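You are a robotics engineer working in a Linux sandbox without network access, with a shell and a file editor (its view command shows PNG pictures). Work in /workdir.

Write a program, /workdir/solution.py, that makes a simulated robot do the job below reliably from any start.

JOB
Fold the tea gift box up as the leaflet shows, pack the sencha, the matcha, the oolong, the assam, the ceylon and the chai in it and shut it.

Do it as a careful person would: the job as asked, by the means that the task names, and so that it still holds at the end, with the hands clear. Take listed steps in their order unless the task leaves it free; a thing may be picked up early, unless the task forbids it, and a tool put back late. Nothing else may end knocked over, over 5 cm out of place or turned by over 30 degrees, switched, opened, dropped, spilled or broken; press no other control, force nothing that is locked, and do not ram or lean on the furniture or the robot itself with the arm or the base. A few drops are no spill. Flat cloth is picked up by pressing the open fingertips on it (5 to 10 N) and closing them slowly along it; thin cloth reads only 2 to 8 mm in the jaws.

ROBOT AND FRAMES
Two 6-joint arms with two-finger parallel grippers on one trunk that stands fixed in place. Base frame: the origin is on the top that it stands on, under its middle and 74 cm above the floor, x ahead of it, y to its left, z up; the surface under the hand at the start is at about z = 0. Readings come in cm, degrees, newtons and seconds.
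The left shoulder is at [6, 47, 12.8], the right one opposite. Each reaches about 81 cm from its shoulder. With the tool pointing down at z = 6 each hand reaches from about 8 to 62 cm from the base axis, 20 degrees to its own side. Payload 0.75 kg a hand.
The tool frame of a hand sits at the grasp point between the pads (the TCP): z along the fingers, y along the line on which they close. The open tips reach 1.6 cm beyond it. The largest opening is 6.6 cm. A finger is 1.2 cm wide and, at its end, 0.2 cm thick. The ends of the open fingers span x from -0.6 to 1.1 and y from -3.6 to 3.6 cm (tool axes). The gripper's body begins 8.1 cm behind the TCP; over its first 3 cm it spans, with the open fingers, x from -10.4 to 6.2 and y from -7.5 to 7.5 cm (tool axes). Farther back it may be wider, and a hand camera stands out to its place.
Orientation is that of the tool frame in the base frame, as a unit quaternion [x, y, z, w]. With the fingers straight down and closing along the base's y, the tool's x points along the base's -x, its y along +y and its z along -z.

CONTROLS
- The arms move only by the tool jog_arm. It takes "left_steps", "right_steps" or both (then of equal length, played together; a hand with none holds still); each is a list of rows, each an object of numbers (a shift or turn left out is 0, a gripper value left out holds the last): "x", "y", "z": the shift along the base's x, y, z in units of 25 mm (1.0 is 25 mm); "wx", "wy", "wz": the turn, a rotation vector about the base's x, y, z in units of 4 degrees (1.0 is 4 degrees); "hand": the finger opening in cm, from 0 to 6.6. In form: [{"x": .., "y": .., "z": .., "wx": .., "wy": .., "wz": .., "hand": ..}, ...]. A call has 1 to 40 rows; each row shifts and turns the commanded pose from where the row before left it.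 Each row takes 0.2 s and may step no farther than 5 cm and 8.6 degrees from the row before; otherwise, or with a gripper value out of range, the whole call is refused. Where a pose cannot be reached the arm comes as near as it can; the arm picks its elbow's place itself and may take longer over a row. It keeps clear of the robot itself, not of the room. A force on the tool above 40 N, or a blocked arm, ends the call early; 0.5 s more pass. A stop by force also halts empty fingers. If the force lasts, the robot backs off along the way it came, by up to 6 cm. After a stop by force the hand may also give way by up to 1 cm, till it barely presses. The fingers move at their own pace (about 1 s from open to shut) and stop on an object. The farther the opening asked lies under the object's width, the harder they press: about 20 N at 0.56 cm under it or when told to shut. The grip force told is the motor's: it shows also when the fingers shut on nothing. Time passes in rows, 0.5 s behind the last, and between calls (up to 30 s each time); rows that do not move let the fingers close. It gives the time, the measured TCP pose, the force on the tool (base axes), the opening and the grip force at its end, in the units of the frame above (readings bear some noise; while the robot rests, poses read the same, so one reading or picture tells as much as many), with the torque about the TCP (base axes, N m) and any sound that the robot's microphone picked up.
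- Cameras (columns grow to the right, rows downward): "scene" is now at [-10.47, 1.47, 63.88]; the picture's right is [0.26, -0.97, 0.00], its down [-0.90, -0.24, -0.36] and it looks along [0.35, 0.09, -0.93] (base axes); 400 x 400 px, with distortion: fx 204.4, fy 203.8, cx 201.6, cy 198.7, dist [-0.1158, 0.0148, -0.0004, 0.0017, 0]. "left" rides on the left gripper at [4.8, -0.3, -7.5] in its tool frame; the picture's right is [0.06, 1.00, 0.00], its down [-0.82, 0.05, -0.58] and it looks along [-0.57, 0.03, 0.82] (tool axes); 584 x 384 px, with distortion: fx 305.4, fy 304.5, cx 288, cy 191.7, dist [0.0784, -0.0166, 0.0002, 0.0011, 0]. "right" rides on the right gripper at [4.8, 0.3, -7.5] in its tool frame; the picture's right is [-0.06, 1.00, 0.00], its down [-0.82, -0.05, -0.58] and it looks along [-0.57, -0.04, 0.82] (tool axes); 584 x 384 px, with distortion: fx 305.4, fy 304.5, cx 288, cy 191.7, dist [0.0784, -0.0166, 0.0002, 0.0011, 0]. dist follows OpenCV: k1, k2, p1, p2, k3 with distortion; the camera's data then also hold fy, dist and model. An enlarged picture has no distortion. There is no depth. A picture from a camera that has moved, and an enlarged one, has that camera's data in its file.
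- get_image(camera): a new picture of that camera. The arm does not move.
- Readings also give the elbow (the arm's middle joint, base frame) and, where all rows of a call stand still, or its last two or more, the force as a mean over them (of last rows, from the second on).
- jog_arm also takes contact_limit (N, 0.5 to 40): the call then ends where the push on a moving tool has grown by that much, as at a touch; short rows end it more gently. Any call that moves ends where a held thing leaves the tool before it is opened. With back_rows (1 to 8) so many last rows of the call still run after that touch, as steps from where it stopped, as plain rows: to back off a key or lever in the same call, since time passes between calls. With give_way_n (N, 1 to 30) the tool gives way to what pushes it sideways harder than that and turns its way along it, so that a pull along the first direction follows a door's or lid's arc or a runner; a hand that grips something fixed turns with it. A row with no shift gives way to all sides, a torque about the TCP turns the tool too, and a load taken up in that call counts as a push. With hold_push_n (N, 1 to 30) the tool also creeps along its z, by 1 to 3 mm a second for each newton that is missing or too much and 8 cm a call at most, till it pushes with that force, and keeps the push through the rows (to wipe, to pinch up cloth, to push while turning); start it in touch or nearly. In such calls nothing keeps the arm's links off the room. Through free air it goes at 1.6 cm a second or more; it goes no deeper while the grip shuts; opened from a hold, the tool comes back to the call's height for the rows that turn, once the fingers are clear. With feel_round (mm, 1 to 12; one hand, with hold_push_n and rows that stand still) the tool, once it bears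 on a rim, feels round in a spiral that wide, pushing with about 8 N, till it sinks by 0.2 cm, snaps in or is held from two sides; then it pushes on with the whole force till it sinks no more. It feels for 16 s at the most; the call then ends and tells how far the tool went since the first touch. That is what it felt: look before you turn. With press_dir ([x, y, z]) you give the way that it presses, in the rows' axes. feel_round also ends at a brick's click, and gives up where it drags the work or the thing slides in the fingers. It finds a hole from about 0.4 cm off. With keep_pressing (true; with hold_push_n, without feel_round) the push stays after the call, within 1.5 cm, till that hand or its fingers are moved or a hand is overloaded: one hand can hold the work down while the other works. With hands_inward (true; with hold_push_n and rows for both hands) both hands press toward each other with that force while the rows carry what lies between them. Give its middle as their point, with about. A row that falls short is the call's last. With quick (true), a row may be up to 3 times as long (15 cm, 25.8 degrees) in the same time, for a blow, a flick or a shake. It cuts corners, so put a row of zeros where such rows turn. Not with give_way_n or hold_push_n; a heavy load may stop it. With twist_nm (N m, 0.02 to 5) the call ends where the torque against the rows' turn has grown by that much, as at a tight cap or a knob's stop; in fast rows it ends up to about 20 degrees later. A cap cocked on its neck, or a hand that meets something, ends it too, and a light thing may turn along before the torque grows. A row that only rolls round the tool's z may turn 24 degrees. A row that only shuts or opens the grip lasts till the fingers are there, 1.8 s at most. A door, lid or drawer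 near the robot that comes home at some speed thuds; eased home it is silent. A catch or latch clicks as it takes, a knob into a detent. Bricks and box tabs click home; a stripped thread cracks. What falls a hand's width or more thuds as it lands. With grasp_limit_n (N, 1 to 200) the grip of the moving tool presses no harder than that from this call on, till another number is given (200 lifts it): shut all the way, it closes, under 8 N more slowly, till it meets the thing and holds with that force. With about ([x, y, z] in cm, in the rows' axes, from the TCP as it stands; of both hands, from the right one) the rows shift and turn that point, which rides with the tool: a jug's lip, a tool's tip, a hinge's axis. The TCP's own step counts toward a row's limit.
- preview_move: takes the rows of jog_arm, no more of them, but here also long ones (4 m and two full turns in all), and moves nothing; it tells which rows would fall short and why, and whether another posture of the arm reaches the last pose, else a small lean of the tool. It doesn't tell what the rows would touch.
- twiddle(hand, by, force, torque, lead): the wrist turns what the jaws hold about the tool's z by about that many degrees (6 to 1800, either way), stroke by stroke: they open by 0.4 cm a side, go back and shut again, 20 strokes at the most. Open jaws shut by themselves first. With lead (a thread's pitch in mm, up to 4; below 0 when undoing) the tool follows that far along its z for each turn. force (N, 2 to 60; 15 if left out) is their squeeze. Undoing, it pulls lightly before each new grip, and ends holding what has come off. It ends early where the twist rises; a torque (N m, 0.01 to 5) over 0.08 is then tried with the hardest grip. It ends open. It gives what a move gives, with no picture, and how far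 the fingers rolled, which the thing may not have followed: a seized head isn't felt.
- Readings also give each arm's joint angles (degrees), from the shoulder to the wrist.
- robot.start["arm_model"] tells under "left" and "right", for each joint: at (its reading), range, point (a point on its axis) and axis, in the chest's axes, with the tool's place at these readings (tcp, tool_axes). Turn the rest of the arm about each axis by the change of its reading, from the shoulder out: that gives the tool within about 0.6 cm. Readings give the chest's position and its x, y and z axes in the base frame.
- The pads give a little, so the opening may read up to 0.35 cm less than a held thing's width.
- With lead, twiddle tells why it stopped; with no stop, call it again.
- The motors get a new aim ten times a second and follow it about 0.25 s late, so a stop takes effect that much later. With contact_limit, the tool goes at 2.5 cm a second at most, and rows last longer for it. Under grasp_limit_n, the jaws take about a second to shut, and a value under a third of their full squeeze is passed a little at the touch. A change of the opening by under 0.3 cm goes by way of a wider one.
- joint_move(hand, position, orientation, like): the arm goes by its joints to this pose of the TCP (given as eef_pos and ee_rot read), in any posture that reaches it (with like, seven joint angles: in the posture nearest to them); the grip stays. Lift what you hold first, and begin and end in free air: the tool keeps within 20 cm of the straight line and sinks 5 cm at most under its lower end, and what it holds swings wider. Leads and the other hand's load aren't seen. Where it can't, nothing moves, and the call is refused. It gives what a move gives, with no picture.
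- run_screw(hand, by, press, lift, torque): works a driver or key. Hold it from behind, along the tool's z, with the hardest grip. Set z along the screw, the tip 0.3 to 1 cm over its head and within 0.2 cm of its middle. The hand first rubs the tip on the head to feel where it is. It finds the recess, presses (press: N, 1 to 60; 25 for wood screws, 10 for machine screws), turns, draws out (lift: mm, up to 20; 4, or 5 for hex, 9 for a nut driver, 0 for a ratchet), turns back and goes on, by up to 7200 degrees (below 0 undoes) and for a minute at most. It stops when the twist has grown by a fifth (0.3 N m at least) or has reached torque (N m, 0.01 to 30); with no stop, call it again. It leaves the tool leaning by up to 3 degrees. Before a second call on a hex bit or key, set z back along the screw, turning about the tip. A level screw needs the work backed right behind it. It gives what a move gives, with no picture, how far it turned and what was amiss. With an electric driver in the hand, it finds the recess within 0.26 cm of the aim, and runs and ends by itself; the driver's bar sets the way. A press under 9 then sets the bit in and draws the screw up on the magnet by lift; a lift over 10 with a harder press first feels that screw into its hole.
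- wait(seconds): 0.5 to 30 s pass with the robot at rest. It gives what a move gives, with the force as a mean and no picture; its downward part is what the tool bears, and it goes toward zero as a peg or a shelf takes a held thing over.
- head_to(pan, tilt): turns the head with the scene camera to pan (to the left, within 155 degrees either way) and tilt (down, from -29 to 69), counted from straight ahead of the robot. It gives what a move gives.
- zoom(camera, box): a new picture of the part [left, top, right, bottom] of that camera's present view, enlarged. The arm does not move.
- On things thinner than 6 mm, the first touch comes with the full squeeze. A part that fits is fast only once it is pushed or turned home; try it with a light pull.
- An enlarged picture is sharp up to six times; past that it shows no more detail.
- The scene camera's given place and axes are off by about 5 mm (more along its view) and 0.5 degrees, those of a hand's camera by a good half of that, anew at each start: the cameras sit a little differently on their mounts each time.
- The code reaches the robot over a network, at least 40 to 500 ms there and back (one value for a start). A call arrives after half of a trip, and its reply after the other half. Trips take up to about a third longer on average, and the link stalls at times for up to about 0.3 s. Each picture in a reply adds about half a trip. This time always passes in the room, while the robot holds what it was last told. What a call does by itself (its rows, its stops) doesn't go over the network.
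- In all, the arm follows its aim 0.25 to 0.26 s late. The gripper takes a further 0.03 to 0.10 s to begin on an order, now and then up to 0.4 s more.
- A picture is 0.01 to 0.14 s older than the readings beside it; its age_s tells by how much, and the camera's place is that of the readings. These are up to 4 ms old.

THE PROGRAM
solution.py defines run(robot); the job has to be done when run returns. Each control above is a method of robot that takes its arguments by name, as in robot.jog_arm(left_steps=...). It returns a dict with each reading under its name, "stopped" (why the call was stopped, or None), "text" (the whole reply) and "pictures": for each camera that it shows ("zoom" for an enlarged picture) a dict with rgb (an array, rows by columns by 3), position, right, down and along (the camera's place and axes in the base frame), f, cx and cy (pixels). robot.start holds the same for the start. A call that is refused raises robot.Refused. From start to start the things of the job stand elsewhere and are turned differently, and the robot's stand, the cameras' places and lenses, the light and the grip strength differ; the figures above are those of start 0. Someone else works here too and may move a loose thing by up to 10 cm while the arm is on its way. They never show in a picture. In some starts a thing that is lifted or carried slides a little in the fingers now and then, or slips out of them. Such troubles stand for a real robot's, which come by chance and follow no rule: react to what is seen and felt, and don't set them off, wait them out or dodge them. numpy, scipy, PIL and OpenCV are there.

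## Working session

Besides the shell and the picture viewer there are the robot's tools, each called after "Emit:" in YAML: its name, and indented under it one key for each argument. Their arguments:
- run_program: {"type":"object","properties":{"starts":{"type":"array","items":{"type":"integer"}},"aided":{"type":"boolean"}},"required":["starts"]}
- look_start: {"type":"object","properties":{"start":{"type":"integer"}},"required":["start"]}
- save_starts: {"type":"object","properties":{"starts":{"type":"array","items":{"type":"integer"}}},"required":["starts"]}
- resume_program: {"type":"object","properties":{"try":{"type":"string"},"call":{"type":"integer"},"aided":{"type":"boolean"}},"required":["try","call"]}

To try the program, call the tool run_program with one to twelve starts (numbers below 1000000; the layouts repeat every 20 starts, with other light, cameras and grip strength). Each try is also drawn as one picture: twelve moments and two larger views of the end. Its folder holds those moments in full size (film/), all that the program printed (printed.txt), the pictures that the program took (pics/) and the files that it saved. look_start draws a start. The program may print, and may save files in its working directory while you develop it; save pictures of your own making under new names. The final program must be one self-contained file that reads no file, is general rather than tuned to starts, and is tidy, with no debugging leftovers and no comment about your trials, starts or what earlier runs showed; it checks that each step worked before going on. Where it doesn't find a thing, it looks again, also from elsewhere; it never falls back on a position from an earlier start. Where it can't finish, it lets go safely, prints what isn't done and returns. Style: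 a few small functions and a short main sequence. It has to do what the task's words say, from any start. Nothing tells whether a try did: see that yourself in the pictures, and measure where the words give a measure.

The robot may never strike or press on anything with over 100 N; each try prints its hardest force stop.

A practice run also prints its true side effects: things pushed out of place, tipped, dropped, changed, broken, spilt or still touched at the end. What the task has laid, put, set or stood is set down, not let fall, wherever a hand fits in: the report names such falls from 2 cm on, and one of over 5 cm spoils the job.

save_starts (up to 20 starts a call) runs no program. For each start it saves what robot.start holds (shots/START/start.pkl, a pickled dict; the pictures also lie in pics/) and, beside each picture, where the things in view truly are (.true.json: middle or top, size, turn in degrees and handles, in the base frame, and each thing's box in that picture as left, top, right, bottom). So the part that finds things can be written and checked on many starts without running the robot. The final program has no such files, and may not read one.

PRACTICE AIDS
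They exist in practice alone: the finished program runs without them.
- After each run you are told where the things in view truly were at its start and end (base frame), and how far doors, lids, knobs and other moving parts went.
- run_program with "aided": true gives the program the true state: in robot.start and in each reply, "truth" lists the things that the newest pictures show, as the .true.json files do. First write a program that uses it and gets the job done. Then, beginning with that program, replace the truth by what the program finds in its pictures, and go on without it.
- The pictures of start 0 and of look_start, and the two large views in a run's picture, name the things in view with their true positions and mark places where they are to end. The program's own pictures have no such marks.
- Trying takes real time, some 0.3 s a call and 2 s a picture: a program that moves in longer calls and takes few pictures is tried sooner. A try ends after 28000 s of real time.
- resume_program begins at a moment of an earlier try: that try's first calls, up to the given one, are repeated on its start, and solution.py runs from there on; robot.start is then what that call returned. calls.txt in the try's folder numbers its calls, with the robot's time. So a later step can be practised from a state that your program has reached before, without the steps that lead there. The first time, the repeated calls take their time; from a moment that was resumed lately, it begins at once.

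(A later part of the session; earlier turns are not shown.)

```bash
cd /workdir && cat base.py arm.py
```

```text
from collections import namedtuple

import cv2
import numpy as np
from scipy.linalg import block_diag
from scipy.ndimage import gaussian_filter1d, map_coordinates, maximum_filter1d
from scipy.optimize import least_squares
from scipy.spatial.transform import Rotation

SIDE = {"left": 1, "right": -1}
UP = np.array([0.0, 0.0, 1.0])

# ---------------------------------------------------------------- geometry


def unit(v):
    return np.asarray(v, float) / np.linalg.norm(v)


def turn(axis, degrees):
    return cv2.Rodrigues(unit(axis) * np.radians(degrees))[0]


def pose(position, axes=np.eye(3)):
    frame = np.eye(4)
    frame[:3, :3], frame[:3, 3] = axes, position
    return frame


def turn_about(point, axis, degrees):
    axes = turn(axis, degrees)
    return pose(point - axes @ point, axes)


def carry(frame, points):
    return np.asarray(points, float) @ frame[:3, :3].T + frame[:3, 3]


def nudge(six, pivot):
    """A shift (cm) and a turn (rotation vector, degrees) about the pivot."""
    axes = cv2.Rodrigues(np.radians(six[3:]))[0]
    return pose(six[:3] + pivot - axes @ pivot, axes)


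def between(start, end):
    """The shift and turn that take one pose to another."""
    return np.r_[end[:3, 3] - start[:3, 3], Rotation.from_matrix(end[:3, :3] @ start[:3, :3].T).as_rotvec(degrees=True)]


# ---------------------------------------------------------------- the arms

JOINTS = [0, 1, 3, 4, 5, 6]  # the third of the seven readings is no joint
LAG = np.array([0.2, 0.55, 0.55, 0.4, 0.45, 0.25])  # degrees that friction keeps each joint behind its aim
STIFFNESS = np.array([1.2, 4.5, 4.5, 2.0, 3.0, 1.0])  # N m per degree
PLAY = np.diag([0.08, 0.08, 0.08, 0.4, 0.4, 0.3]) ** 2  # how far the hand strays from its calibration
TIP = np.array([0.39, 0.0, 1.56])  # the middle of the shut fingers' end, in the tool frame
OPEN = 6.6

# A stretch of a hand's way: the tool's true pose at its end, its push there (N), cm a row, the jaws' opening.
Leg = namedtuple("Leg", "pose push step width", defaults=(np.zeros(3), 4.0, None))


class Failure(Exception):
    """A step of the job can't be done."""


def finger_edges(width):
    """Points on the fingers' outlines as the hand camera sees them, the edges' directions and the finger's side."""
    lines = [((0.88, 0, 1.55), (-0.1, 0, 1.57)), ((-0.1, 0, 1.57), (-1.6, 0.41, -2.5)),
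             ((1.49, 1.51, -1.5), (0.88, 0.2, 1.55))]
    rows = [(((1 - t) * a + t * b + (0, width / 2, 0)) * (1, s, 1), (b - a) * (1, s, 1), s)
            for s in (1, -1) for a, b in np.array(lines) for t in np.linspace(0.15, 0.85, 10)]
    return map(np.array, zip(*rows))


def camera_mount(view, tool, width):
    """The hand camera's place in the tool frame, found from where the fingers show."""
    mount = np.linalg.inv(tool) @ view.place
    points, along, side = finger_edges(width)
    shift = np.zeros(3)
    for reach in (25, 10, 4):
        at, on, *moved = (view.pixels(points + d, pose(shift) @ mount) for d in (0, 0.01 * along, *(-0.01 * np.eye(3))))
        normal = (on - at) @ [[0, 1], [-1, 0]] * side[:, None]
        normal /= np.linalg.norm(normal, axis=1, keepdims=True)
        steps = np.arange(-reach, reach + 1)
        light = sample(view.light, at[:, None] + steps[None, :, None] * normal[:, None])
        rise = np.maximum(np.diff(light), 0) * (light[:, :-1] < 0.5)
        peak = rise * (np.abs(np.arange(2 * reach) - rise.argmax(1)[:, None]) <= 2)
        off = peak @ (steps[:-1] + 0.5) / (peak.sum(1) + 1e-9)
        slopes = np.stack([((m - at) * normal).sum(1) / 0.01 for m in moved], 1)
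        good = peak.sum(1) > 0.1
        shift += least_squares(lambda d: np.r_[(slopes @ d - off)[good], (shift + d) / 0.3], np.zeros(3), loss="cauchy").x
    return pose(shift) @ mount


class Arm:
    """One arm: where its hand truly is, and which aims take it along a way."""

    def __init__(self, hand, start):
        self.hand, self.side = hand, SIDE[hand]
        model = start["arm_model"][hand]
        self.zero, self.range, self.axes, self.points = (
            np.array(model[k], float)[JOINTS] for k in ("at", "range", "axis", "point"))
        self.points += start["chest position"]
        self.range[2, 0] = 15  # the elbow is never quite stretched
        self.home = pose(np.add(model["tcp"], start["chest position"]),
                         Rotation.from_matrix(np.transpose(model["tool_axes"])).as_matrix())
        self.bias = np.zeros(9)  # of the six joints and of the arm's foot
        self.bias_spread = np.diag([1.2, 1.2, 1.2, 2.5, 2, 2.5, 0.9, 0.9, 0.3]) ** 2
        self.stray = np.zeros(6)
        self.sag = np.array([0, -0.5, -0.45, 0, -0.15, 0])  # degrees that its weight takes each joint off its aim
        self.read(start)
        self.restart()
        self.mount = camera_mount(View(start["pictures"][hand]), self.reading, self.width)

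    def chain(self, joints):
        """The tool's pose at these joint angles, and how each joint shifts and turns it (per degree)."""
        frame, axes, points = np.eye(4), [], []
        for axis, point, angle in zip(self.axes, self.points, joints - self.zero):
            axes.append(frame[:3, :3] @ axis)
            points.append(carry(frame, point))
            frame = frame @ turn_about(point, axis, angle)
        tool = frame @ self.home
        return tool, np.hstack([np.radians(np.cross(axes, tool[:3, 3] - points)), axes]).T

    def solve(self, target, joints):
        """The joint angles near the given ones that put the tool at the target."""
        weight = np.array([1, 1, 1, 0.3, 0.3, 0.3])
        for _ in range(40):
            tool, slopes = self.chain(joints)
            miss, slopes = between(tool, target) * weight, slopes * weight[:, None]
            if np.abs(miss).max() < 0.004:
                break
            step = np.linalg.solve(slopes.T @ slopes + 2e-4 * np.eye(6), slopes.T @ miss)
            joints = np.clip(joints + step / max(1, np.abs(step).max() / 15), *self.range.T)
        return joints

    def true_pose(self, joints):
        tool = pose(self.bias[6:]) @ self.chain(joints + self.bias[:6])[0]
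        return nudge(self.stray, tool[:3, 3]) @ tool

    def joints_for(self, target, joints):
        target = pose(-self.bias[6:]) @ nudge(-self.stray, target[:3, 3]) @ target
        return self.solve(target, joints + self.bias[:6]) - self.bias[:6]

    def read(self, reply):
        self.reading = pose(reply[self.hand + "_eef_pos"], Rotation.from_quat(reply[self.hand + "_ee_rot"]).as_matrix())
        self.joints = self.solve(self.reading, np.array(reply[self.hand + "_joint angles"])[JOINTS])
        self.tool = self.true_pose(self.joints)
        self.width = reply[self.hand + "_width"]
        self.force = np.array(reply[self.hand + "_wrist_force"])

    def row(self, target, push):
        """The row that takes the tool to this true pose, pushing with that force, in spite of friction."""
        wish = self.joints_for(target, self.wish)
        lean = np.degrees(self.chain(wish)[1][:3].T @ push) / 100 / STIFFNESS
        self.drag = np.clip(self.drag + (wish + lean - self.wish - self.lean) / 0.12, -1, 1)
        self.wish, self.lean, self.goal, self.push = wish, lean, target, push
        step = between(self.aim, self.chain(wish + lean + LAG * self.drag + self.sag)[0])
        step /= max(1, np.linalg.norm(step[:3]) / 4.9, np.linalg.norm(step[3:]) / 8.5)
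        self.aim = nudge(step, self.aim[:3, 3]) @ self.aim
        return dict(zip(("x", "y", "z", "wx", "wy", "wz"), (step / [2.5, 2.5, 2.5, 4, 4, 4]).tolist()))

    def rows(self, way):
        rows = []
        for leg in way:
            start, push = self.goal, self.push
            span = between(start, leg.pose)
            count = max(np.linalg.norm(span[:3]) / leg.step, np.linalg.norm(span[3:]) / 7,
                        np.linalg.norm(leg.push - push) / 7, 0.01)
            for t in np.linspace(0, 1, int(np.ceil(count)) + 1)[1:]:
                row = self.row(nudge(span * t, start[:3, 3]) @ start, push + t * (leg.push - push))
                rows.append(row if leg.width is None else row | {"hand": float(leg.width)})
        return rows

    def restart(self):
        """Goes on from where the arm stands."""
        self.aim, self.goal, self.wish = self.reading, self.tool, self.joints
        self.push, self.lean, self.drag = np.zeros(3), np.zeros(6), np.zeros(6)

    def learn_sag(self):
        """After a move through free air: aims off by what the joints fell short."""
        self.sag = np.clip(self.sag + 0.5 * np.clip(self.wish - self.joints, -0.6, 0.6), -1.5, 1.5)

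    def tip(self, offset=0.0):
        return carry(self.tool, TIP + (0, offset, 0))


def hand_pose(tip, pointing, closing, offset=0.0):
    """The tool's pose with the fingers' end (or a point `offset` beside it) at `tip`."""
    z = unit(pointing)
    y = unit(closing - z * np.dot(closing, z))
    axes = np.column_stack([np.cross(y, z), y, z])
    return pose(tip - axes @ (TIP + (0, offset, 0)), axes)


class Station:
    """The robot with its two arms, and what is known of the box."""

    def __init__(self, robot):
        self.robot = robot
        self.arms = {hand: Arm(hand, robot.start) for hand in SIDE}
        self.overview = View(robot.start["pictures"]["scene"])
        self.scene_shift = np.eye(4)
        self.box = {name: 0.0 for name in NAMES[1:]}

    def take(self, reply):
        for arm in self.arms.values():
            arm.read(reply)
        return reply

    def frame(self, panel="floor", **angles):
        """Where a panel is, or where it would be with these creases folded so."""
        return panel_frames({**self.box, **angles})[panel]

    def spot(self, hand, x, y, z):
        """A point given in the box's axes, with y counted toward the hand's own side."""
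        return carry(self.frame(), (x, SIDE[hand] * y, z))

    def finger(self, hand, tip, tilt, swing, twist=None, offset=0.0):
        """The hand's pose with its fingers' end at `tip`.

        It leans by `tilt` toward its own side, turned by `swing` toward the lid. The jaws' line is turned
        by `twist` in the same way; `offset` picks a point on it, outward from the middle."""
        s = SIDE[hand]
        lean, jaws = (turn(UP, self.box["yaw"] - s * a)[:, 1] for a in (swing, swing if twist is None else twist))
        pointing = -UP * np.cos(np.radians(tilt)) - s * lean * np.sin(np.radians(tilt))
        return hand_pose(tip, pointing, jaws, s * offset)

    def over(self, hand, target, height=7.0, width=None):
        """A way up, across at that height and down to the target."""
        def raised(at):
            return pose(UP * max(0.0, height + 3.3 * abs(at[2, 1]) - carry(at, TIP)[2])) @ at

        return [Leg(raised(self.arms[hand].goal)), Leg(raised(target), width=width), Leg(target, step=3)]

    def move(self, ways, free=False, **options):
        """Takes hands along their ways, side by side. With `free` they end in free air.

        Tells whether a touch that the options ask for ended the move."""
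        rows = {hand: self.arms[hand].rows(way) for hand, way in ways.items()}
        count = max(map(len, rows.values()))
        for first in range(0, count, 40):
            steps = {hand + "_steps": (row + [{"x": 0}] * count)[:count][first:first + 40] for hand, row in rows.items()}
            if self.take(self.robot.jog_arm(**steps, **options))["stopped"]:
                for hand in ways:
                    self.arms[hand].restart()
                if "contact_limit" in options:
                    return True
                raise Failure("a move was stopped")
        if free:
            for hand in ways:
                self.arms[hand].learn_sag()
        return False

    def settle(self, hand, within=0.12):
        """Corrects a hand that stands in free air till it is at its goal."""
        arm = self.arms[hand]
        for _ in range(2):
            if np.linalg.norm(arm.tool[:3, 3] - arm.goal[:3, 3]) > within:
                self.move({hand: [Leg(arm.goal)]}, free=True)

    def hand_view(self, hand):
        arm = self.arms[hand]
        view = View(self.robot.get_image(camera=hand)["pictures"][hand])
        view.place = arm.tool @ arm.mount
        return view

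    def scene_view(self, points):
        """An enlarged picture of the part of the scene that holds these points."""
        pixels = self.overview.pixels(points, self.scene_shift @ self.overview.place)
        middle, half = (pixels.max(0) + pixels.min(0)) / 2, np.ptp(pixels, axis=0).max() / 2 + 6
        box = np.clip(np.r_[middle - half, middle + half], 0, np.tile(self.overview.light.shape[::-1], 2))
        return View(self.robot.zoom(camera="scene", box=box.astype(int).tolist())["pictures"]["zoom"], self.scene_shift)

    def box_view(self):
        frames = panel_frames(self.box)
        return self.scene_view(np.vstack([carry(frames[n], np.pad(PANELS[n][3], ((0, 0), (0, 1)))) for n in NAMES]))

    def look(self, panels=(), moved=0.4):
        """Finds anew where the box lies and how far these panels are folded."""
        loose = {"x": moved, "y": moved, "yaw": 4 * moved, **{name: 10.0 for name in panels}}
        self.box, _, quality, _ = fit_box(self.box_view(), self.box, loose)
        return quality

    def calibrate(self, hand):
        """Learns from the blank in the hand's picture how the arm truly stands."""
        arm = self.arms[hand]
        arm.stray = np.zeros(6)
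        view = self.hand_view(hand)
        view.place = arm.true_pose(arm.joints) @ arm.mount
        tool = arm.true_pose(arm.joints)
        slopes = np.hstack([arm.chain(arm.joints)[1], np.eye(6)[:, :3]])
        spread = slopes @ arm.bias_spread @ slopes.T + PLAY
        _, shift, quality, left = fit_box(view, self.box, {}, spread, tool[:3, 3])
        seen = shift @ tool
        gain = arm.bias_spread @ slopes.T @ np.linalg.inv(spread)
        arm.bias += gain @ between(tool, seen)
        arm.bias_spread -= gain @ (spread - left) @ gain.T
        arm.stray = between(arm.true_pose(arm.joints), seen)
        arm.tool = seen
        arm.goal = arm.true_pose(arm.wish)
        return quality, between(tool, seen), arm.stray
```

```bash
cd /workdir && cat vis.py find.py && cat dbg.py mk.sh fake.py
```

```text
# ---------------------------------------------------------------- the box

CARD = 0.3


def mirrored(half):
    """The whole outline of a panel from its left half."""
    return half + [(x, -y) for x, y in half[::-1]]


def box_panels():
    """name: (parent, point on the crease, its axis, outline in the flat blank).

    Box axes: x toward the lid, y to the left. The outline's closing edge is the crease."""
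    fore, aft = (0, 1, 0), (0, -1, 0)
    panels = {
        "floor": (None, (0, 0), fore, mirrored([(-6.65, 8.15), (6.65, 8.15)])),
        "front": ("floor", (-6.65, 0), fore, mirrored([(-6.65, 8.15), (-11.15, 8.15)])),
        "rim": ("front", (-11.15, 0), fore, mirrored([(-11.15, 7.75), (-11.8, 7.75)])),
        "inner": ("rim", (-11.8, 0), fore, mirrored(
            [(-11.8, 7.75), (-15.95, 7.45), (-15.95, 6.15), (-16.25, 5.95), (-16.25, 2.8), (-15.95, 2.6)])),
        "back": ("floor", (6.65, 0), aft, mirrored([(6.65, 8.07), (11.15, 8.07)])),
        "lid": ("back", (11.15, 0), aft, mirrored([(11.15, 7.7), (23.4, 7.7)])),
        "flap": ("lid", (23.4, 0), aft, mirrored([(23.4, 7.1), (27.0, 6.0)])),
    }
    pairs = {
        "side": ("floor", (0, 8.15), None, [(-6.3, 8.15), (-6.3, 12.5), (6.3, 12.5), (6.3, 8.15)]),
        "front ear": ("side", (-6.3, 0), fore,
                      [(-6.3, 8.35), (-12.05, 8.35), (-12.05, 11.3), (-10.1, 12.35), (-6.3, 12.35)]),
        "back ear": ("side", (6.3, 0), aft, [(6.3, 8.35), (11.45, 8.35), (11.45, 11.35), (9.6, 12.35), (6.3, 12.35)]),
        "wing": ("lid", (0, 7.7), None, [(11.65, 7.7), (11.9, 8.45), (12.4, 9.2), (13.3, 10.0), (14.45, 10.7),
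                                         (15.75, 11.3), (21.25, 11.3), (22.6, 7.7)]),
    }
    for hand, s in SIDE.items():
        for name, (parent, (x, y), axis, outline) in pairs.items():
            parent = f"{hand} side" if parent == "side" else parent
            panels[f"{hand} {name}"] = (parent, (x, s * y), axis or (s, 0, 0), [(u, s * v) for u, v in outline])
    return panels


PANELS = box_panels()
NAMES = list(PANELS)
SLOTS = [[(-6.13, s * 2.6), (-6.13, s * 6.2), (-5.68, s * 6.2), (-5.68, s * 2.6)] for s in (1, -1)]


def panel_frames(state):
    """Where each panel is: 4x4 maps from the flat blank to the table."""
    frames = {}
    for name, (parent, point, axis, _) in PANELS.items():
        if parent is None:
            frames[name] = pose([state["x"], state["y"], 0], turn(UP, state["yaw"]))
        else:
            frames[name] = frames[parent] @ turn_about([*point, CARD / 2], axis, state[name])
    return frames


def inside(outline, xy):
    """Which of the points lie in the polygon."""
    a = np.array(outline, float)
    b = np.roll(a, -1, 0)
    x, y = xy[:, :1], xy[:, 1:2]
    cross = a[:, 0] + (y - a[:, 1]) * (b[:, 0] - a[:, 0]) / (b[:, 1] - a[:, 1] + 1e-12)
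    return (((a[:, 1] > y) != (b[:, 1] > y)) & (x < cross)).sum(1) % 2 == 1


def cut_edges(gap=0.35):
    """Points along the cut edges of the blank: their panel, place and outward direction."""
    found = []
    rings = [(name, PANELS[name][3]) for name in NAMES] + [("floor", slot) for slot in SLOTS]
    for name, ring in rings:
        for a, b in zip(np.array(ring), np.roll(ring, -1, 0)):
            count = max(1, int(np.linalg.norm(b - a) / gap))
            found += [(NAMES.index(name), a + (b - a) * (k + 0.5) / count, s * unit([b[1] - a[1], a[0] - b[0]]))
                      for k in range(count) for s in (1, -1)]
    panel, point, out = map(np.array, zip(*found))

    def on_card(xy):
        return np.any([inside(PANELS[n][3], xy) for n in NAMES], 0) & ~np.any([inside(s, xy) for s in SLOTS], 0)

    keep = on_card(point - 0.05 * out) & ~on_card(point + 0.05 * out)
    return panel[keep], point[keep], out[keep]


EDGE_PANEL, EDGE_POINT, EDGE_OUT = cut_edges()

# ---------------------------------------------------------------- seeing


class View:
    """A picture with its camera; `place` maps the camera's axes to the table."""

    def __init__(self, picture, shift=np.eye(4)):
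        self.rgb = picture["rgb"]
        axes = Rotation.from_matrix(np.column_stack([picture[k] for k in ("right", "down", "along")])).as_matrix()
        self.place = shift @ pose(picture["position"], axes)
        self.lens = np.array([[picture["f"], 0, picture["cx"]], [0, picture.get("fy", picture["f"]), picture["cy"]],
                              [0, 0, 1]], float)
        self.dist = np.array(picture.get("dist", np.zeros(5)), float)
        grey = cv2.GaussianBlur(self.rgb.astype(np.float32) @ np.float32([0.2, 0.35, 0.45]), (0, 0), 0.7)
        self.light = grey / np.percentile(grey, 95)
        dark = cv2.morphologyEx((self.light < 0.2).astype(np.uint8), cv2.MORPH_OPEN, np.ones((9, 9), np.uint8))
        self.clear = cv2.erode(1 - dark, np.ones((7, 7), np.uint8), borderValue=0).astype(np.float32)

    def pixels(self, points, place=None):
        p = carry(np.linalg.inv(self.place if place is None else place), points)
        xy = np.clip(p[..., :2] / np.maximum(p[..., 2:], 0.1), -1.6, 1.6)
        x, y, r2 = xy[..., 0], xy[..., 1], (xy ** 2).sum(-1)
        k1, k2, p1, p2, k3 = self.dist
        scale = 1 + r2 * (k1 + r2 * (k2 + r2 * k3))
        bent = np.stack([x * scale + 2 * p1 * x * y + p2 * (r2 + 2 * x * x),
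                         y * scale + p1 * (r2 + 2 * y * y) + 2 * p2 * x * y], -1)
        return bent * np.diag(self.lens)[:2] + self.lens[:2, 2]

    def on_plane(self, pixels, height):
        xy = cv2.undistortPoints(np.array(pixels, float).reshape(-1, 1, 2), self.lens, self.dist)[:, 0]
        rays = np.column_stack([xy, np.ones(len(xy))]) @ self.place[:3, :3].T
        return self.place[:3, 3] + rays * (height - self.place[2, 3]) / rays[:, 2:]


def sample(image, pixels):
    return map_coordinates(image, [pixels[..., 1], pixels[..., 0]], order=1, cval=0.0)


def visible_edges(state, eye):
    """The cut edges that the box doesn't hide from the eye: their numbers, and which face shows."""
    frames = panel_frames(state)
    stack = np.array([frames[n] for n in NAMES])
    eyes = np.array([carry(np.linalg.inv(f), eye) for f in stack])
    level = np.where(eyes[EDGE_PANEL, 2] > CARD / 2, CARD, 0.0)
    flat = np.column_stack([EDGE_POINT, level])
    points = np.einsum("nij,nj->ni", stack[EDGE_PANEL, :3, :3], flat) + stack[EDGE_PANEL, :3, 3]
    seen = np.abs(eyes[EDGE_PANEL, 2] - level) > 0.08 * np.linalg.norm(points - eye, axis=1)
    seen &= (EDGE_PANEL != NAMES.index("flap")) | (EDGE_POINT[:, 0] < 25.5) | (points[:, 2] > 2)  # under the leaflet
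    for k, name in enumerate(NAMES):
        local = carry(np.linalg.inv(stack[k]), points)
        for face in (0, CARD):
            share = (face - local[:, 2]) / (eyes[k, 2] - local[:, 2] + 1e-9)
            hit = local + share[:, None] * (eyes[k] - local)
            seen &= ~((share > 0.004) & (share < 1) & (EDGE_PANEL != k) & inside(PANELS[name][3], hit))
    return np.flatnonzero(seen), level[seen]


def edge_pixels(view, state, place, which, level):
    """Where these edge points show in the view, and the outward direction there."""
    frames = panel_frames(state)
    stack = np.array([frames[n] for n in NAMES])[EDGE_PANEL[which]]
    along = EDGE_OUT[which] @ [[0, 1], [-1, 0]]
    flat = np.stack([np.column_stack([EDGE_POINT[which] + 0.1 * d, level]) for d in (0, along, EDGE_OUT[which])])
    at, on, out = view.pixels(np.einsum("nij,knj->kni", stack[:, :3, :3], flat) + stack[:, :3, 3], place)
    normal = (on - at) @ [[0, 1], [-1, 0]]
    normal /= np.linalg.norm(normal, axis=1, keepdims=True) + 1e-9
    return at, normal * np.sign(((out - at) * normal).sum(1, keepdims=True))


def edge_strength(view, at, normal, reach):
    """How sharply the picture turns darker outward, pixel by pixel along each normal."""
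    steps = np.arange(-reach - 1, reach + 2)
    path = at[:, None] + steps[None, :, None] * normal[:, None]
    light, clear = sample(view.light, path), sample(view.clear, path)
    drop = (light[:, :-2] - light[:, 2:]) / (light[:, :-2] + light[:, 2:] + 0.25)
    return drop * (clear[:, 1:-1] > 0.99), clear[:, reach + 1] > 0.99


def fit_box(view, state, loose, spread=None, pivot=None):
    """Lays the box's cut edges on the picture.

    `loose` tells how far each named value of the state may be off, `spread` (6x6) how far the camera may be
    shifted and turned (cm, degrees) about `pivot`. Gives the state, the camera's correction, the share of the
    edges that were found, and the values' covariance."""
    keys = list(loose)
    pivot = view.place[:3, 3] if pivot is None else pivot
    root = block_diag(np.linalg.cholesky(np.eye(6) * 1e-8 if spread is None else spread), *loose.values())

    def unpack(z):
        v = root @ z
        return {**state, **{k: state[k] + d for k, d in zip(keys, v[6:])}}, nudge(v[:6], pivot)

    def linearised(z):
        now, shift = unpack(z)
        edges = visible_edges(now, (shift @ view.place)[:3, 3])
        at, normal = edge_pixels(view, now, shift @ view.place, *edges)
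        half = np.array(view.light.shape[::-1]) / 2
        near = (np.abs(at - half) < half + 60).all(1)
        slopes = []
        for step in np.eye(len(z)) * 0.01:
            now, shift = unpack(z + step)
            slopes.append(((edge_pixels(view, now, shift @ view.place, *edges)[0] - at) * normal).sum(1) / 0.01)
        return at[near], normal[near], np.array(slopes).T[near]

    def search(z, scale):
        at, normal, slopes = linearised(z)
        reach = int(np.clip(2.5 * scale * np.percentile(np.linalg.norm(slopes, axis=1), 80), 4, 60))
        drop = np.clip(edge_strength(view, at, normal, reach)[0], 0, 0.12)
        drop = gaussian_filter1d(maximum_filter1d(drop, 1 + 2 * (reach // 12), axis=1), 0.7 + reach / 20, axis=1)
        tries = np.random.default_rng(0).normal(size=(4000, len(z))) * scale
        offsets = np.clip(np.rint(tries @ slopes.T).astype(int), -reach, reach) + reach
        score = drop[np.arange(len(at)), offsets].sum(1) - 0.05 * ((z + tries) ** 2).sum(1)
        return z + tries[np.argsort(-score)[:4]]

    def polish(z):
        for reach in (12, 8, 5, 3, 3):
            at, normal, slopes = linearised(z)
            drop, clear = edge_strength(view, at, normal, reach)
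            steps = np.arange(-reach, reach + 1)
            best = np.clip((np.minimum(drop, 0.1 + 0.2 * drop) * (1 - 0.4 * np.abs(steps) / reach)).argmax(1), 1, 2 * reach - 1)
            a, b, c = (drop[np.arange(len(at)), best + k] for k in (-1, 0, 1))
            off = steps[best] + np.clip((a - c) / (2 * (a - 2 * b + c) - 1e-9), -1, 1)
            move = np.zeros(len(z))
            for _ in range(6):
                weight = (b > 0.025) / (1 + ((off - slopes @ move) / max(0.8, reach / 4)) ** 2) ** 2 / 4
                info = slopes.T @ (slopes * weight[:, None]) + np.eye(len(z))
                move = np.linalg.solve(info, slopes.T @ (weight * off) - z)
            z = z + move
        found = (b > 0.025) & (np.abs(off - slopes @ move) < 1.2)
        return found.sum() - 0.3 * (clear & ~found).sum() - z @ z / 2, z, found.sum(), clear.sum(), info

    zero = np.zeros(len(root))
    starts = [zero] + [search(z, 0.3)[0] for z in search(zero, 1.0)]
    _, z, found, shown, info = max(map(polish, starts), key=lambda result: result[0])
    return (*unpack(z), (int(found), int(shown)), root @ np.linalg.inv(info) @ root.T)


def find_blank(view):
    """Roughly where the flat blank lies: its outline is slid and turned over a plan of the table."""
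    cell, span = 0.5, 60
    grid = np.stack(np.meshgrid(np.arange(-30, 80, cell), np.arange(-60, 60, cell), [CARD], indexing="ij"), -1)[:, :, 0]
    plan = sample(np.clip(view.light, 0.4, 1.1), view.pixels(grid)).astype(np.float32)
    rises = np.gradient(cv2.GaussianBlur(plan, (0, 0), 1.2))
    best = []
    for yaw in range(-45, 46, 3):
        axes = turn(UP, yaw)[:2, :2]
        rows, columns = (np.rint(EDGE_POINT @ axes.T / cell).astype(int) + span).T
        score = 0
        for rise, out in zip(rises, (EDGE_OUT @ axes.T).T):
            outline = np.zeros((2 * span + 1, 2 * span + 1), np.float32)
            np.add.at(outline, (rows, columns), -out)
            score = score + cv2.filter2D(np.clip(rise, -0.04, 0.04), -1, outline, borderType=cv2.BORDER_CONSTANT)
        best.append((score.max(), yaw, *grid[np.unravel_index(score.argmax(), score.shape)][:2]))
    _, yaw, x, y = max(best)
    return {"x": x, "y": y, "yaw": yaw}

def draw(view,state,shift=np.eye(4),col=(255,0,0),im=None,k=1):
    if im is None: im=cv2.resize((255*(view.rgb/255.)**.7).astype(np.uint8),None,fx=k,fy=k,interpolation=cv2.INTER_CUBIC)
    place=shift@view.place
    at,n=edge_pixels(view,state,place,*visible_edges(state,place[:3,3]))
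    for p in at: cv2.circle(im,tuple(np.rint((p+.5)*k-.5).astype(int)),1 if k>1 else 0,col,-1)
    return im
def true_state(truth,state=None):
    s=dict(state or {n:0. for n in NAMES[1:]})
    M={'front wall':'front','wall top':'rim','inner wall':'inner','back wall':'back','lid flap':'flap','left lid wing':'left wing','right lid wing':'right wing'}
    for t in truth or []:
        if t['name']=='tea gift box': s.update(x=t['centre'][0],y=t['centre'][1],yaw=t['yaw']+90)
        elif 'now' in t: n=t['name'][13:]; s[M.get(n,n)]=t['now']
    return s
import pickle
np.set_printoptions(precision=2,suppress=True,linewidth=200)
def fm(v,n=2): return ','.join(f'{x:.{n}f}' for x in v)
def log(*a):
    with open('log.txt','a') as f: print(*a,file=f)
SHORT={'left side':'LS','right side':'RS','left front ear':'LFE','right front ear':'RFE','left back ear':'LBE','right back ear':'RBE','left wing':'LW','right wing':'RW'}
def brief(s,old=None): return ' '.join(f'{SHORT.get(k,k)}={v:.1f}' if k in('x','y') else f'{SHORT.get(k,k)}={v:.0f}' for k,v in s.items() if abs(v-(old or {}).get(k,0))>(.12 if k in('x','y') else 1.4 if k!='yaw' else .6))
class Spy:
    """wraps robot: counts calls, keeps truth"""
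    def __init__(s,robot): s.robot=robot; s.start=robot.start; s.n=0; s.Refused=robot.Refused; s.true=true_state(robot.start.get('truth')); s.last=robot.start; s.seen={}; s.told={}; s.views=[]; s.things={}
    def __getattr__(s,name):
        def call(**kw):
            s.n+=1; r=getattr(s.robot,name)(**kw); s.last=r
            s.true=true_state(r.get('truth'),s.true); s.seen={k:v for k,v in true_state(r.get('truth'),{'_':0}).items() if k!='_'}
            s.things.update({t['name']:t for t in r.get('truth') or []})
            extra=[l for l in r['text'].split('\n') if l and not l.startswith(('time_s','left','right','chest','head','stopped','stops so','taken')) and 'times; it has' not in l]
            if r.get('stopped'): log('  STOP',r['stopped'][:150])
            if extra and name not in('zoom',): log('  ',str(extra)[:200])
            return r
        return call
    def news(s):
        t=brief(s.seen,s.told); 
        for k in s.seen:
            if brief({k:s.seen[k]},s.told): s.told[k]=s.seen[k]
        return t
def trace(st,label='',hands=('left','right')):
    F=np.linalg.inv(st.frame()) if 'x' in st.box else np.eye(4); out=[]
    for h in hands:
        a=st.arms[h]; out.append(f"{h[0]} {fm(carry(F,a.tip()),1)} e {fm(F[:3,:3]@(a.tip()-carry(a.goal,TIP)),1)} F {fm(F[:3,:3]@a.force,0)}"+(f" w{a.width:.1f}" if .05<a.width<6.5 else ''))
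    log(f"#{st.robot.n} {st.robot.last.get('time_s',0):.0f}s {label}",' | '.join(out),'|',st.robot.news())
SNAPS={}
def snap(st):
    SNAPS[st.robot.n]=pickle.dumps(({k:v for k,v in st.__dict__.items() if k not in('robot','arms','overview') and not callable(v)},{h:a.__dict__ for h,a in st.arms.items()},st.robot.true,{k:v for k,v in st.overview.__dict__.items() if k in('place','lens','dist')}))
TRUST=True
FINE=0
PEEK=None
def fine(n,p=None):
    global FINE,PEEK; FINE=n; PEEK=p
def peek(st,p):
    if isinstance(p,str): return st.hand_view(p)
    st.scene_view(carry(st.frame(),np.array(p[:3])+p[3]*np.array([[1,1,0],[-1,-1,0],[1,-1,0],[-1,1,0]])))
def begin(robot):
    robot=Spy(robot)
    if STATE is None:
        st=Station(robot)
    else:
        import base64
        d,arms,true,ov=pickle.loads(base64.b64decode(STATE[1])); robot.n=STATE[0]; robot.true=true
        st=Station.__new__(Station); st.__dict__.update(d); st.robot=robot; st.arms={}
        st.overview=View.__new__(View); st.overview.__dict__.update(ov,light=np.zeros((400,400)))
        for h,a in arms.items(): st.arms[h]=Arm.__new__(Arm); st.arms[h].__dict__.update(a)
    mv,cal,look,sv,hv=st.move,st.calibrate,st.look,st.scene_view,st.hand_view
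    def move(ways,*a,**k):
        if FINE and len(ways)==1 and len(list(ways.values())[0])>1 and 'FAKE' not in globals():
            (h,way),=ways.items(); groups=[]
            for leg in way:
                if groups and leg is groups[-1][-1]: groups[-1].append(leg)
                else: groups.append([leg])
            groups=[sum(groups[i:i+FINE],[]) for i in range(0,len(groups),FINE)]
            for g in groups:
                try: r=mv({h:g},*a,**(k if g is groups[-1] else {x:v for x,v in k.items() if x!='free'}))
                finally:
                    if PEEK: peek(st,PEEK)
                    trace(st,'.',[h]); snap(st)
                if r: break
            return r
        try: return mv(ways,*a,**k)
        finally: trace(st,'',list(ways)); snap(st)
    def calibrate(h):
        r=cal(h); log(f'#{robot.n} cal {h}',r[0],'shift',fm(r[1],1),'stray',fm(r[2],1)); snap(st); return r
    def truth():
        t=dict(robot.true)
        if hasattr(st,'offset'):
            for k,d in st.offset.items(): t[k]+=d
        return t
    def keep(v,kind):
        if robot.true.get('x') and not hasattr(st,'offset') and not np.allclose(st.scene_shift,np.eye(4)): st.offset={k:st.box[k]-robot.true[k] for k in('x','y','yaw')}
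        robot.views.append(dict(n=robot.n,kind=kind,rgb=v.rgb,place=v.place,lens=v.lens,dist=v.dist,box=dict(st.box),true=truth(),seen=list(robot.seen),things=dict(robot.things),tools={h:(a.tool,a.width) for h,a in st.arms.items()})); return v
    def look2(*a,**k):
        r=look(*a,**k); t=truth()
        if 'x' in t:
            log(f'#{robot.n} look',r,robot.news(),'| off',brief({k:st.box[k]-t[k] for k in robot.seen}),'| unseen',brief({k:st.box[k] for k in (a[0] if a else ()) if k not in robot.seen}))
            if TRUST: st.box.update({k:t[k] for k in robot.seen})
        else: log(f'#{robot.n} look',r,brief(st.box))
        snap(st); return r
    st.move,st.calibrate,st.look=move,calibrate,look2
    st.scene_view=lambda p:keep(sv(p),'scene'); st.hand_view=lambda h:keep(hv(h),h)
    return st
def run(robot):
    st=begin(robot)
    try: main(st)
    except Failure as e: log('FAILURE',e)
    finally: pickle.dump(SNAPS,open('snaps.pkl','wb')); pickle.dump(st.robot.views,open('views.pkl','wb'))
STATE=None
#!/bin/bash
# mk.sh [-r RUN CALL] 'python statements for main(st)' : build a dev solution.py (optionally with a resumed state)
cd /workdir
if [ "$1" = "-r" ]; then R=$2; C=$3; shift 3; fi
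cat base.py vis.py find.py arm.py job.py dbg.py > solution.py
if [ -f "$1" ]; then cat "$1" >> solution.py; else printf 'def main(st):\n    %s\n' "$1" >> solution.py; fi
if [ -n "$R" ]; then python3 - <<PY >> solution.py
import pickle,base64,glob
d=pickle.load(open(sorted(glob.glob('/workdir/runs/$R*/snaps.pkl'),key=len)[0],'rb'))
print('STATE=',repr(($C,base64.b64encode(d[$C]).decode())))
PY
fi
python3 -m py_compile solution.py
"""kinematic stand-in for the robot with clearance checks: fake.py START... (uses solution.py)"""
import pickle,numpy as np,sys,os,json,inspect
from scipy.spatial.transform import Rotation
from scipy.spatial import cKDTree
class Refused(Exception): pass
def blk(x,y,z,n=(3,3,3)): return np.stack(np.meshgrid(*[np.linspace(*r,k) for r,k in zip((x,y,z),n)]),-1).reshape(-1,3)
def cloud(w):
    P=[]
    for s in (1,-1):
        for t in np.linspace(0,1,8):
            z=1.56-7.2*t; P.append(blk((-.1-2.3*t,.88+1.2*t),(w/2+.7*t,w/2+.2+3.05*t),(z,z),(2,2,1))*[1,s,1])
        P.append(blk((-1.5,2),(w/2+.7,w/2+4.2),(-6.5,-8.1),(2,2,2))*[1,s,1])
    P+=[blk((-2.5,3.2),(-5.2,5.2),(-8.1,-11),(3,6,2)),blk((-10.4,-3),(-2.2,2.2),(-8.1,-12.5),(4,3,3)),blk((3,6.2),(-2,2),(-7.5,-10),(2,3,2)),blk((-2.8,2.8),(-2.8,2.8),(-12,-21),(2,2,5))]
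    return np.vstack(P)
class Fake:
    Refused=Refused
    def __init__(s,S,n=1):
        s.S=S; s.start=pickle.load(open(f'/workdir/shots/{n}/start.pkl','rb')); T=json.load(open(f'/workdir/shots/{n}/pics/000_scene.true.json'))['things']
        s.box=S.true_state(T); s.tins={t['name']:np.array(t['centre']) for t in T if t['name'] in('sencha','matcha','oolong','assam','ceylon','chai')}
        s.F0=np.linalg.inv(S.panel_frames(s.box)['floor'])
        s.r=dict(s.start); s.arms={h:S.Arm(h,s.start) for h in S.SIDE}; s.t=0; s.trail=[]; s.warn={}; s.all={}
    def note(s,k,v,lim):
        if v<lim: s.warn[k]=min(v,s.warn.get(k,1e9))
    def set(s,h,T):
        a=s.arms[h]; q=a.solve(T,a.joints); A=a.chain(q)[0]; e=s.S.between(A,T)
        s.note(h+' UNREACHED',-np.abs(e).max(),-.1); s.note(h+' jump',-np.abs(q-a.joints).max(),-22)
        s.note(h+' q5',q[4],18); s.note(h+' limit',np.minimum(q-a.range[:,0],a.range[:,1]-q).min(),8)
        a.aim=T; a.joints=q; s.r[h+'_eef_pos']=list(A[:3,3]); s.r[h+'_ee_rot']=list(Rotation.from_matrix(A[:3,:3]).as_quat()); s.r[h+'_joint angles']=list(np.insert(q,2,0))
    def check(s,goals):
        C={}
        for h in s.arms:
            T=goals[h]; w=s.r[h+'_width']; L=cloud(w); C[h]=P=s.S.carry(T,L)
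            s.note(h+' table',P[(L[:,2]<-1)&(P[:,0]>-3),2].min(initial=9),.6)
            for k,c in s.tins.items(): s.note(h+' '+k,np.maximum(np.linalg.norm(P[:,:2]-c[:2],axis=1)-1.9,P[:,2]-1.9).min(),.2)
            B=s.S.carry(s.F0,P); m=(np.abs(B[:,1])<21)&(B[:,2]<27); s.note(h+' leaflet',((26.5-B[m,0])*.81+B[m,2]*.59).min(initial=9),1.5)
            t=np.clip(P[:,2]/60,0,1); s.note(h+' pole',(np.hypot(P[:,0]+14*t,P[:,1])-np.where(P[:,2]<3,4.5,2.5)).min(),1.5)
        s.note('hands',cKDTree(C['left']).query(C['right'])[0].min(),2.)
    def reply(s):
        s.r['time_s']=round(s.t,1)
        if s.warn:
            fr=[f for f in inspect.stack() if f.filename.endswith('solution.py') and f.function not in('move','call','<lambda>','settle')]
            key='<'.join(f'{f.function}:{f.lineno}' for f in fr[:2] if f.function not in('main','run'))
            print(' ',key,' '.join(f'{k} {v:.1f};' for k,v in s.warn.items())); s.warn={}
        return dict(s.r)
    def jog_arm(s,left_steps=None,right_steps=None,**k):
        n=len(left_steps or right_steps); assert n<=40
        for i in range(n):
            for h,rows in (('left',left_steps),('right',right_steps)):
                if not rows: continue
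                row=rows[i]; assert len(rows)==n
                v=np.array([row.get(k,0) for k in ('x','y','z','wx','wy','wz')])*[2.5,2.5,2.5,4,4,4]
                assert np.linalg.norm(v[:3])<=5 and np.linalg.norm(v[3:])<=8.6
                a=s.arms[h]; s.set(h,s.S.nudge(v,a.aim[:3,3])@a.aim)
                if 'hand' in row: s.r[h+'_width']=row['hand']
            s.check({h:a.aim for h,a in s.arms.items()})
        s.t+=.2*n+.8
        return s.reply()
    def joint_move(s,hand,position,orientation,**k):
        s.arms[hand].joints=s.arms[hand].solve(s.S.pose(position,Rotation.from_quat(orientation).as_matrix()),s.arms[hand].joints)
        s.set(hand,s.S.pose(position,Rotation.from_quat(orientation).as_matrix())); s.t+=2; return s.reply()
    def zoom(s,**k): s.t+=1.2; return s.reply()|{'pictures':{'zoom':s.start['pictures']['scene']}}
    def get_image(s,**k): s.t+=1.2; return s.reply()
    def __getattr__(s,n): return lambda **k: s.reply()
if __name__=='__main__':
    sys.path.insert(0,'/workdir'); import solution as S
    os.makedirs('/tmp/f',exist_ok=True); os.chdir('/tmp/f')
    S.fit_box=lambda view,state,loose,spread=None,pivot=None:(state,np.eye(4),(200,200),np.eye(6+len(loose))*1e-3)
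    S.STIFFNESS=S.STIFFNESS*1e4; S.LAG=S.LAG*0; init=S.Arm.__init__
    def init2(a,*x): init(a,*x); a.sag=a.sag*0
    S.Arm.__init__=init2; S.STATE=None; S.FAKE=True
    for n in sys.argv[1:] or [1]:
        open('log.txt','w'); print('start',n); f=Fake(S,int(n)); S.find_blank=lambda v:{k:f.box[k] for k in('x','y','yaw')}; S.fake=f; S.run(f); print('time %.0f'%f.t, [l for l in open('log.txt') if 'FAIL' in l])
```

```bash
cd /workdir && ./mk.sh 'get_ready(st); fold_sides(st); fold_ear(st,"right","front"); fold_ear(st,"left","front"); raise_front(st); roll_front(st)' && time python3 fake.py 1 4 17; grep -n "^def \|^class " solution.py | sed -n 45,90p
```

```text
start 1
  fold_over:660<fold_first_side:671 hands 1.3;
  fold_over:662<fold_first_side:671 hands 1.3;
  seesaw:692<fold_sides:778 hands 1.0;
  fold_over:660<fold_second_side:701 hands 1.3;
  fold_over:662<fold_second_side:701 hands 1.3;
  hold_down:584<fold_ear:718 hands 0.7; left leaflet 0.4;
  hold_down:587<fold_ear:718 left leaflet 0.4;
  fold_ear:722 left leaflet 0.4; right pole 0.5;
  fold_ear:722 left leaflet 0.4;
  hold_down:584<fold_ear:718 hands 0.5; right leaflet 1.4;
  hold_down:587<fold_ear:718 right leaflet 1.4;
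  fold_ear:722 right leaflet 1.4;
  fold_ear:722 right leaflet 1.4;
  slip_under:624<raise_front:731 right limit 7.7;
  slip_under:628<raise_front:731 right limit 0.2;
  roll_front:767 hands 1.9;
time 180 []
start 4
  fold_over:660<fold_first_side:671 hands 1.3;
  fold_over:662<fold_first_side:671 hands 1.3;
  seesaw:692<fold_sides:778 hands 1.0;
  fold_over:660<fold_second_side:701 hands 1.3;
  fold_over:662<fold_second_side:701 hands 1.3;
  hold_down:584<fold_ear:718 hands 0.7;
  fold_ear:722 right pole 0.6;
  hold_down:584<fold_ear:718 hands 0.5; right leaflet 0.3;
  hold_down:587<fold_ear:718 right leaflet 0.3;
  fold_ear:722 right leaflet 0.3;
  fold_ear:722 right leaflet 0.3;
  pinch:605<raise_front:729 right leaflet 1.5;
  slip_under:624<raise_front:731 right limit 7.8;
  slip_under:628<raise_front:731 right limit 0.2;
  roll_front:767 hands 1.9;
time 180 []
start 17
  get_ready:565 right jump -32.7;
  fold_over:660<fold_first_side:671 hands 1.3;
  fold_over:662<fold_first_side:671 hands 1.3;
  seesaw:692<fold_sides:778 hands 1.0;
  fold_over:660<fold_second_side:701 hands 1.3;
  fold_over:662<fold_second_side:701 hands 1.3;
  hold_down:584<fold_ear:718 hands 0.7; left leaflet 0.3;
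  hold_down:587<fold_ear:718 left leaflet 0.3;
  fold_ear:722 left leaflet 0.3; right pole 0.1;
  fold_ear:722 left leaflet 0.3;
  hold_down:584<fold_ear:718 left leaflet 1.5; hands 0.5;
  slip_under:624<raise_front:731 right limit 7.7;
  slip_under:628<raise_front:731 right limit 0.2;
  roll_front:767 hands 1.9;
time 180 []
746:def roll_front(st):
773:def fold_sides(st):
780:def draw(view,state,shift=np.eye(4),col=(255,0,0),im=None,k=1):
786:def true_state(truth,state=None):
795:def fm(v,n=2): return ','.join(f'{x:.{n}f}' for x in v)
796:def log(*a):
799:def brief(s,old=None): return ' '.join(f'{SHORT.get(k,k)}={v:.1f}' if k in('x','y') else f'{SHORT.get(k,k)}={v:.0f}' for k,v in s.items() if abs(v-(old or {}).get(k,0))>(.12 if k in('x','y') else 1.4 if k!='yaw' else .6))
800:class Spy:
818:def trace(st,label='',hands=('left','right')):
824:def snap(st):
829:def fine(n,p=None):
831:def peek(st,p):
834:def begin(robot):
881:def run(robot):
887:def main(st):
real	0m15.880s
user	0m15.542s
sys	0m0.290s
```

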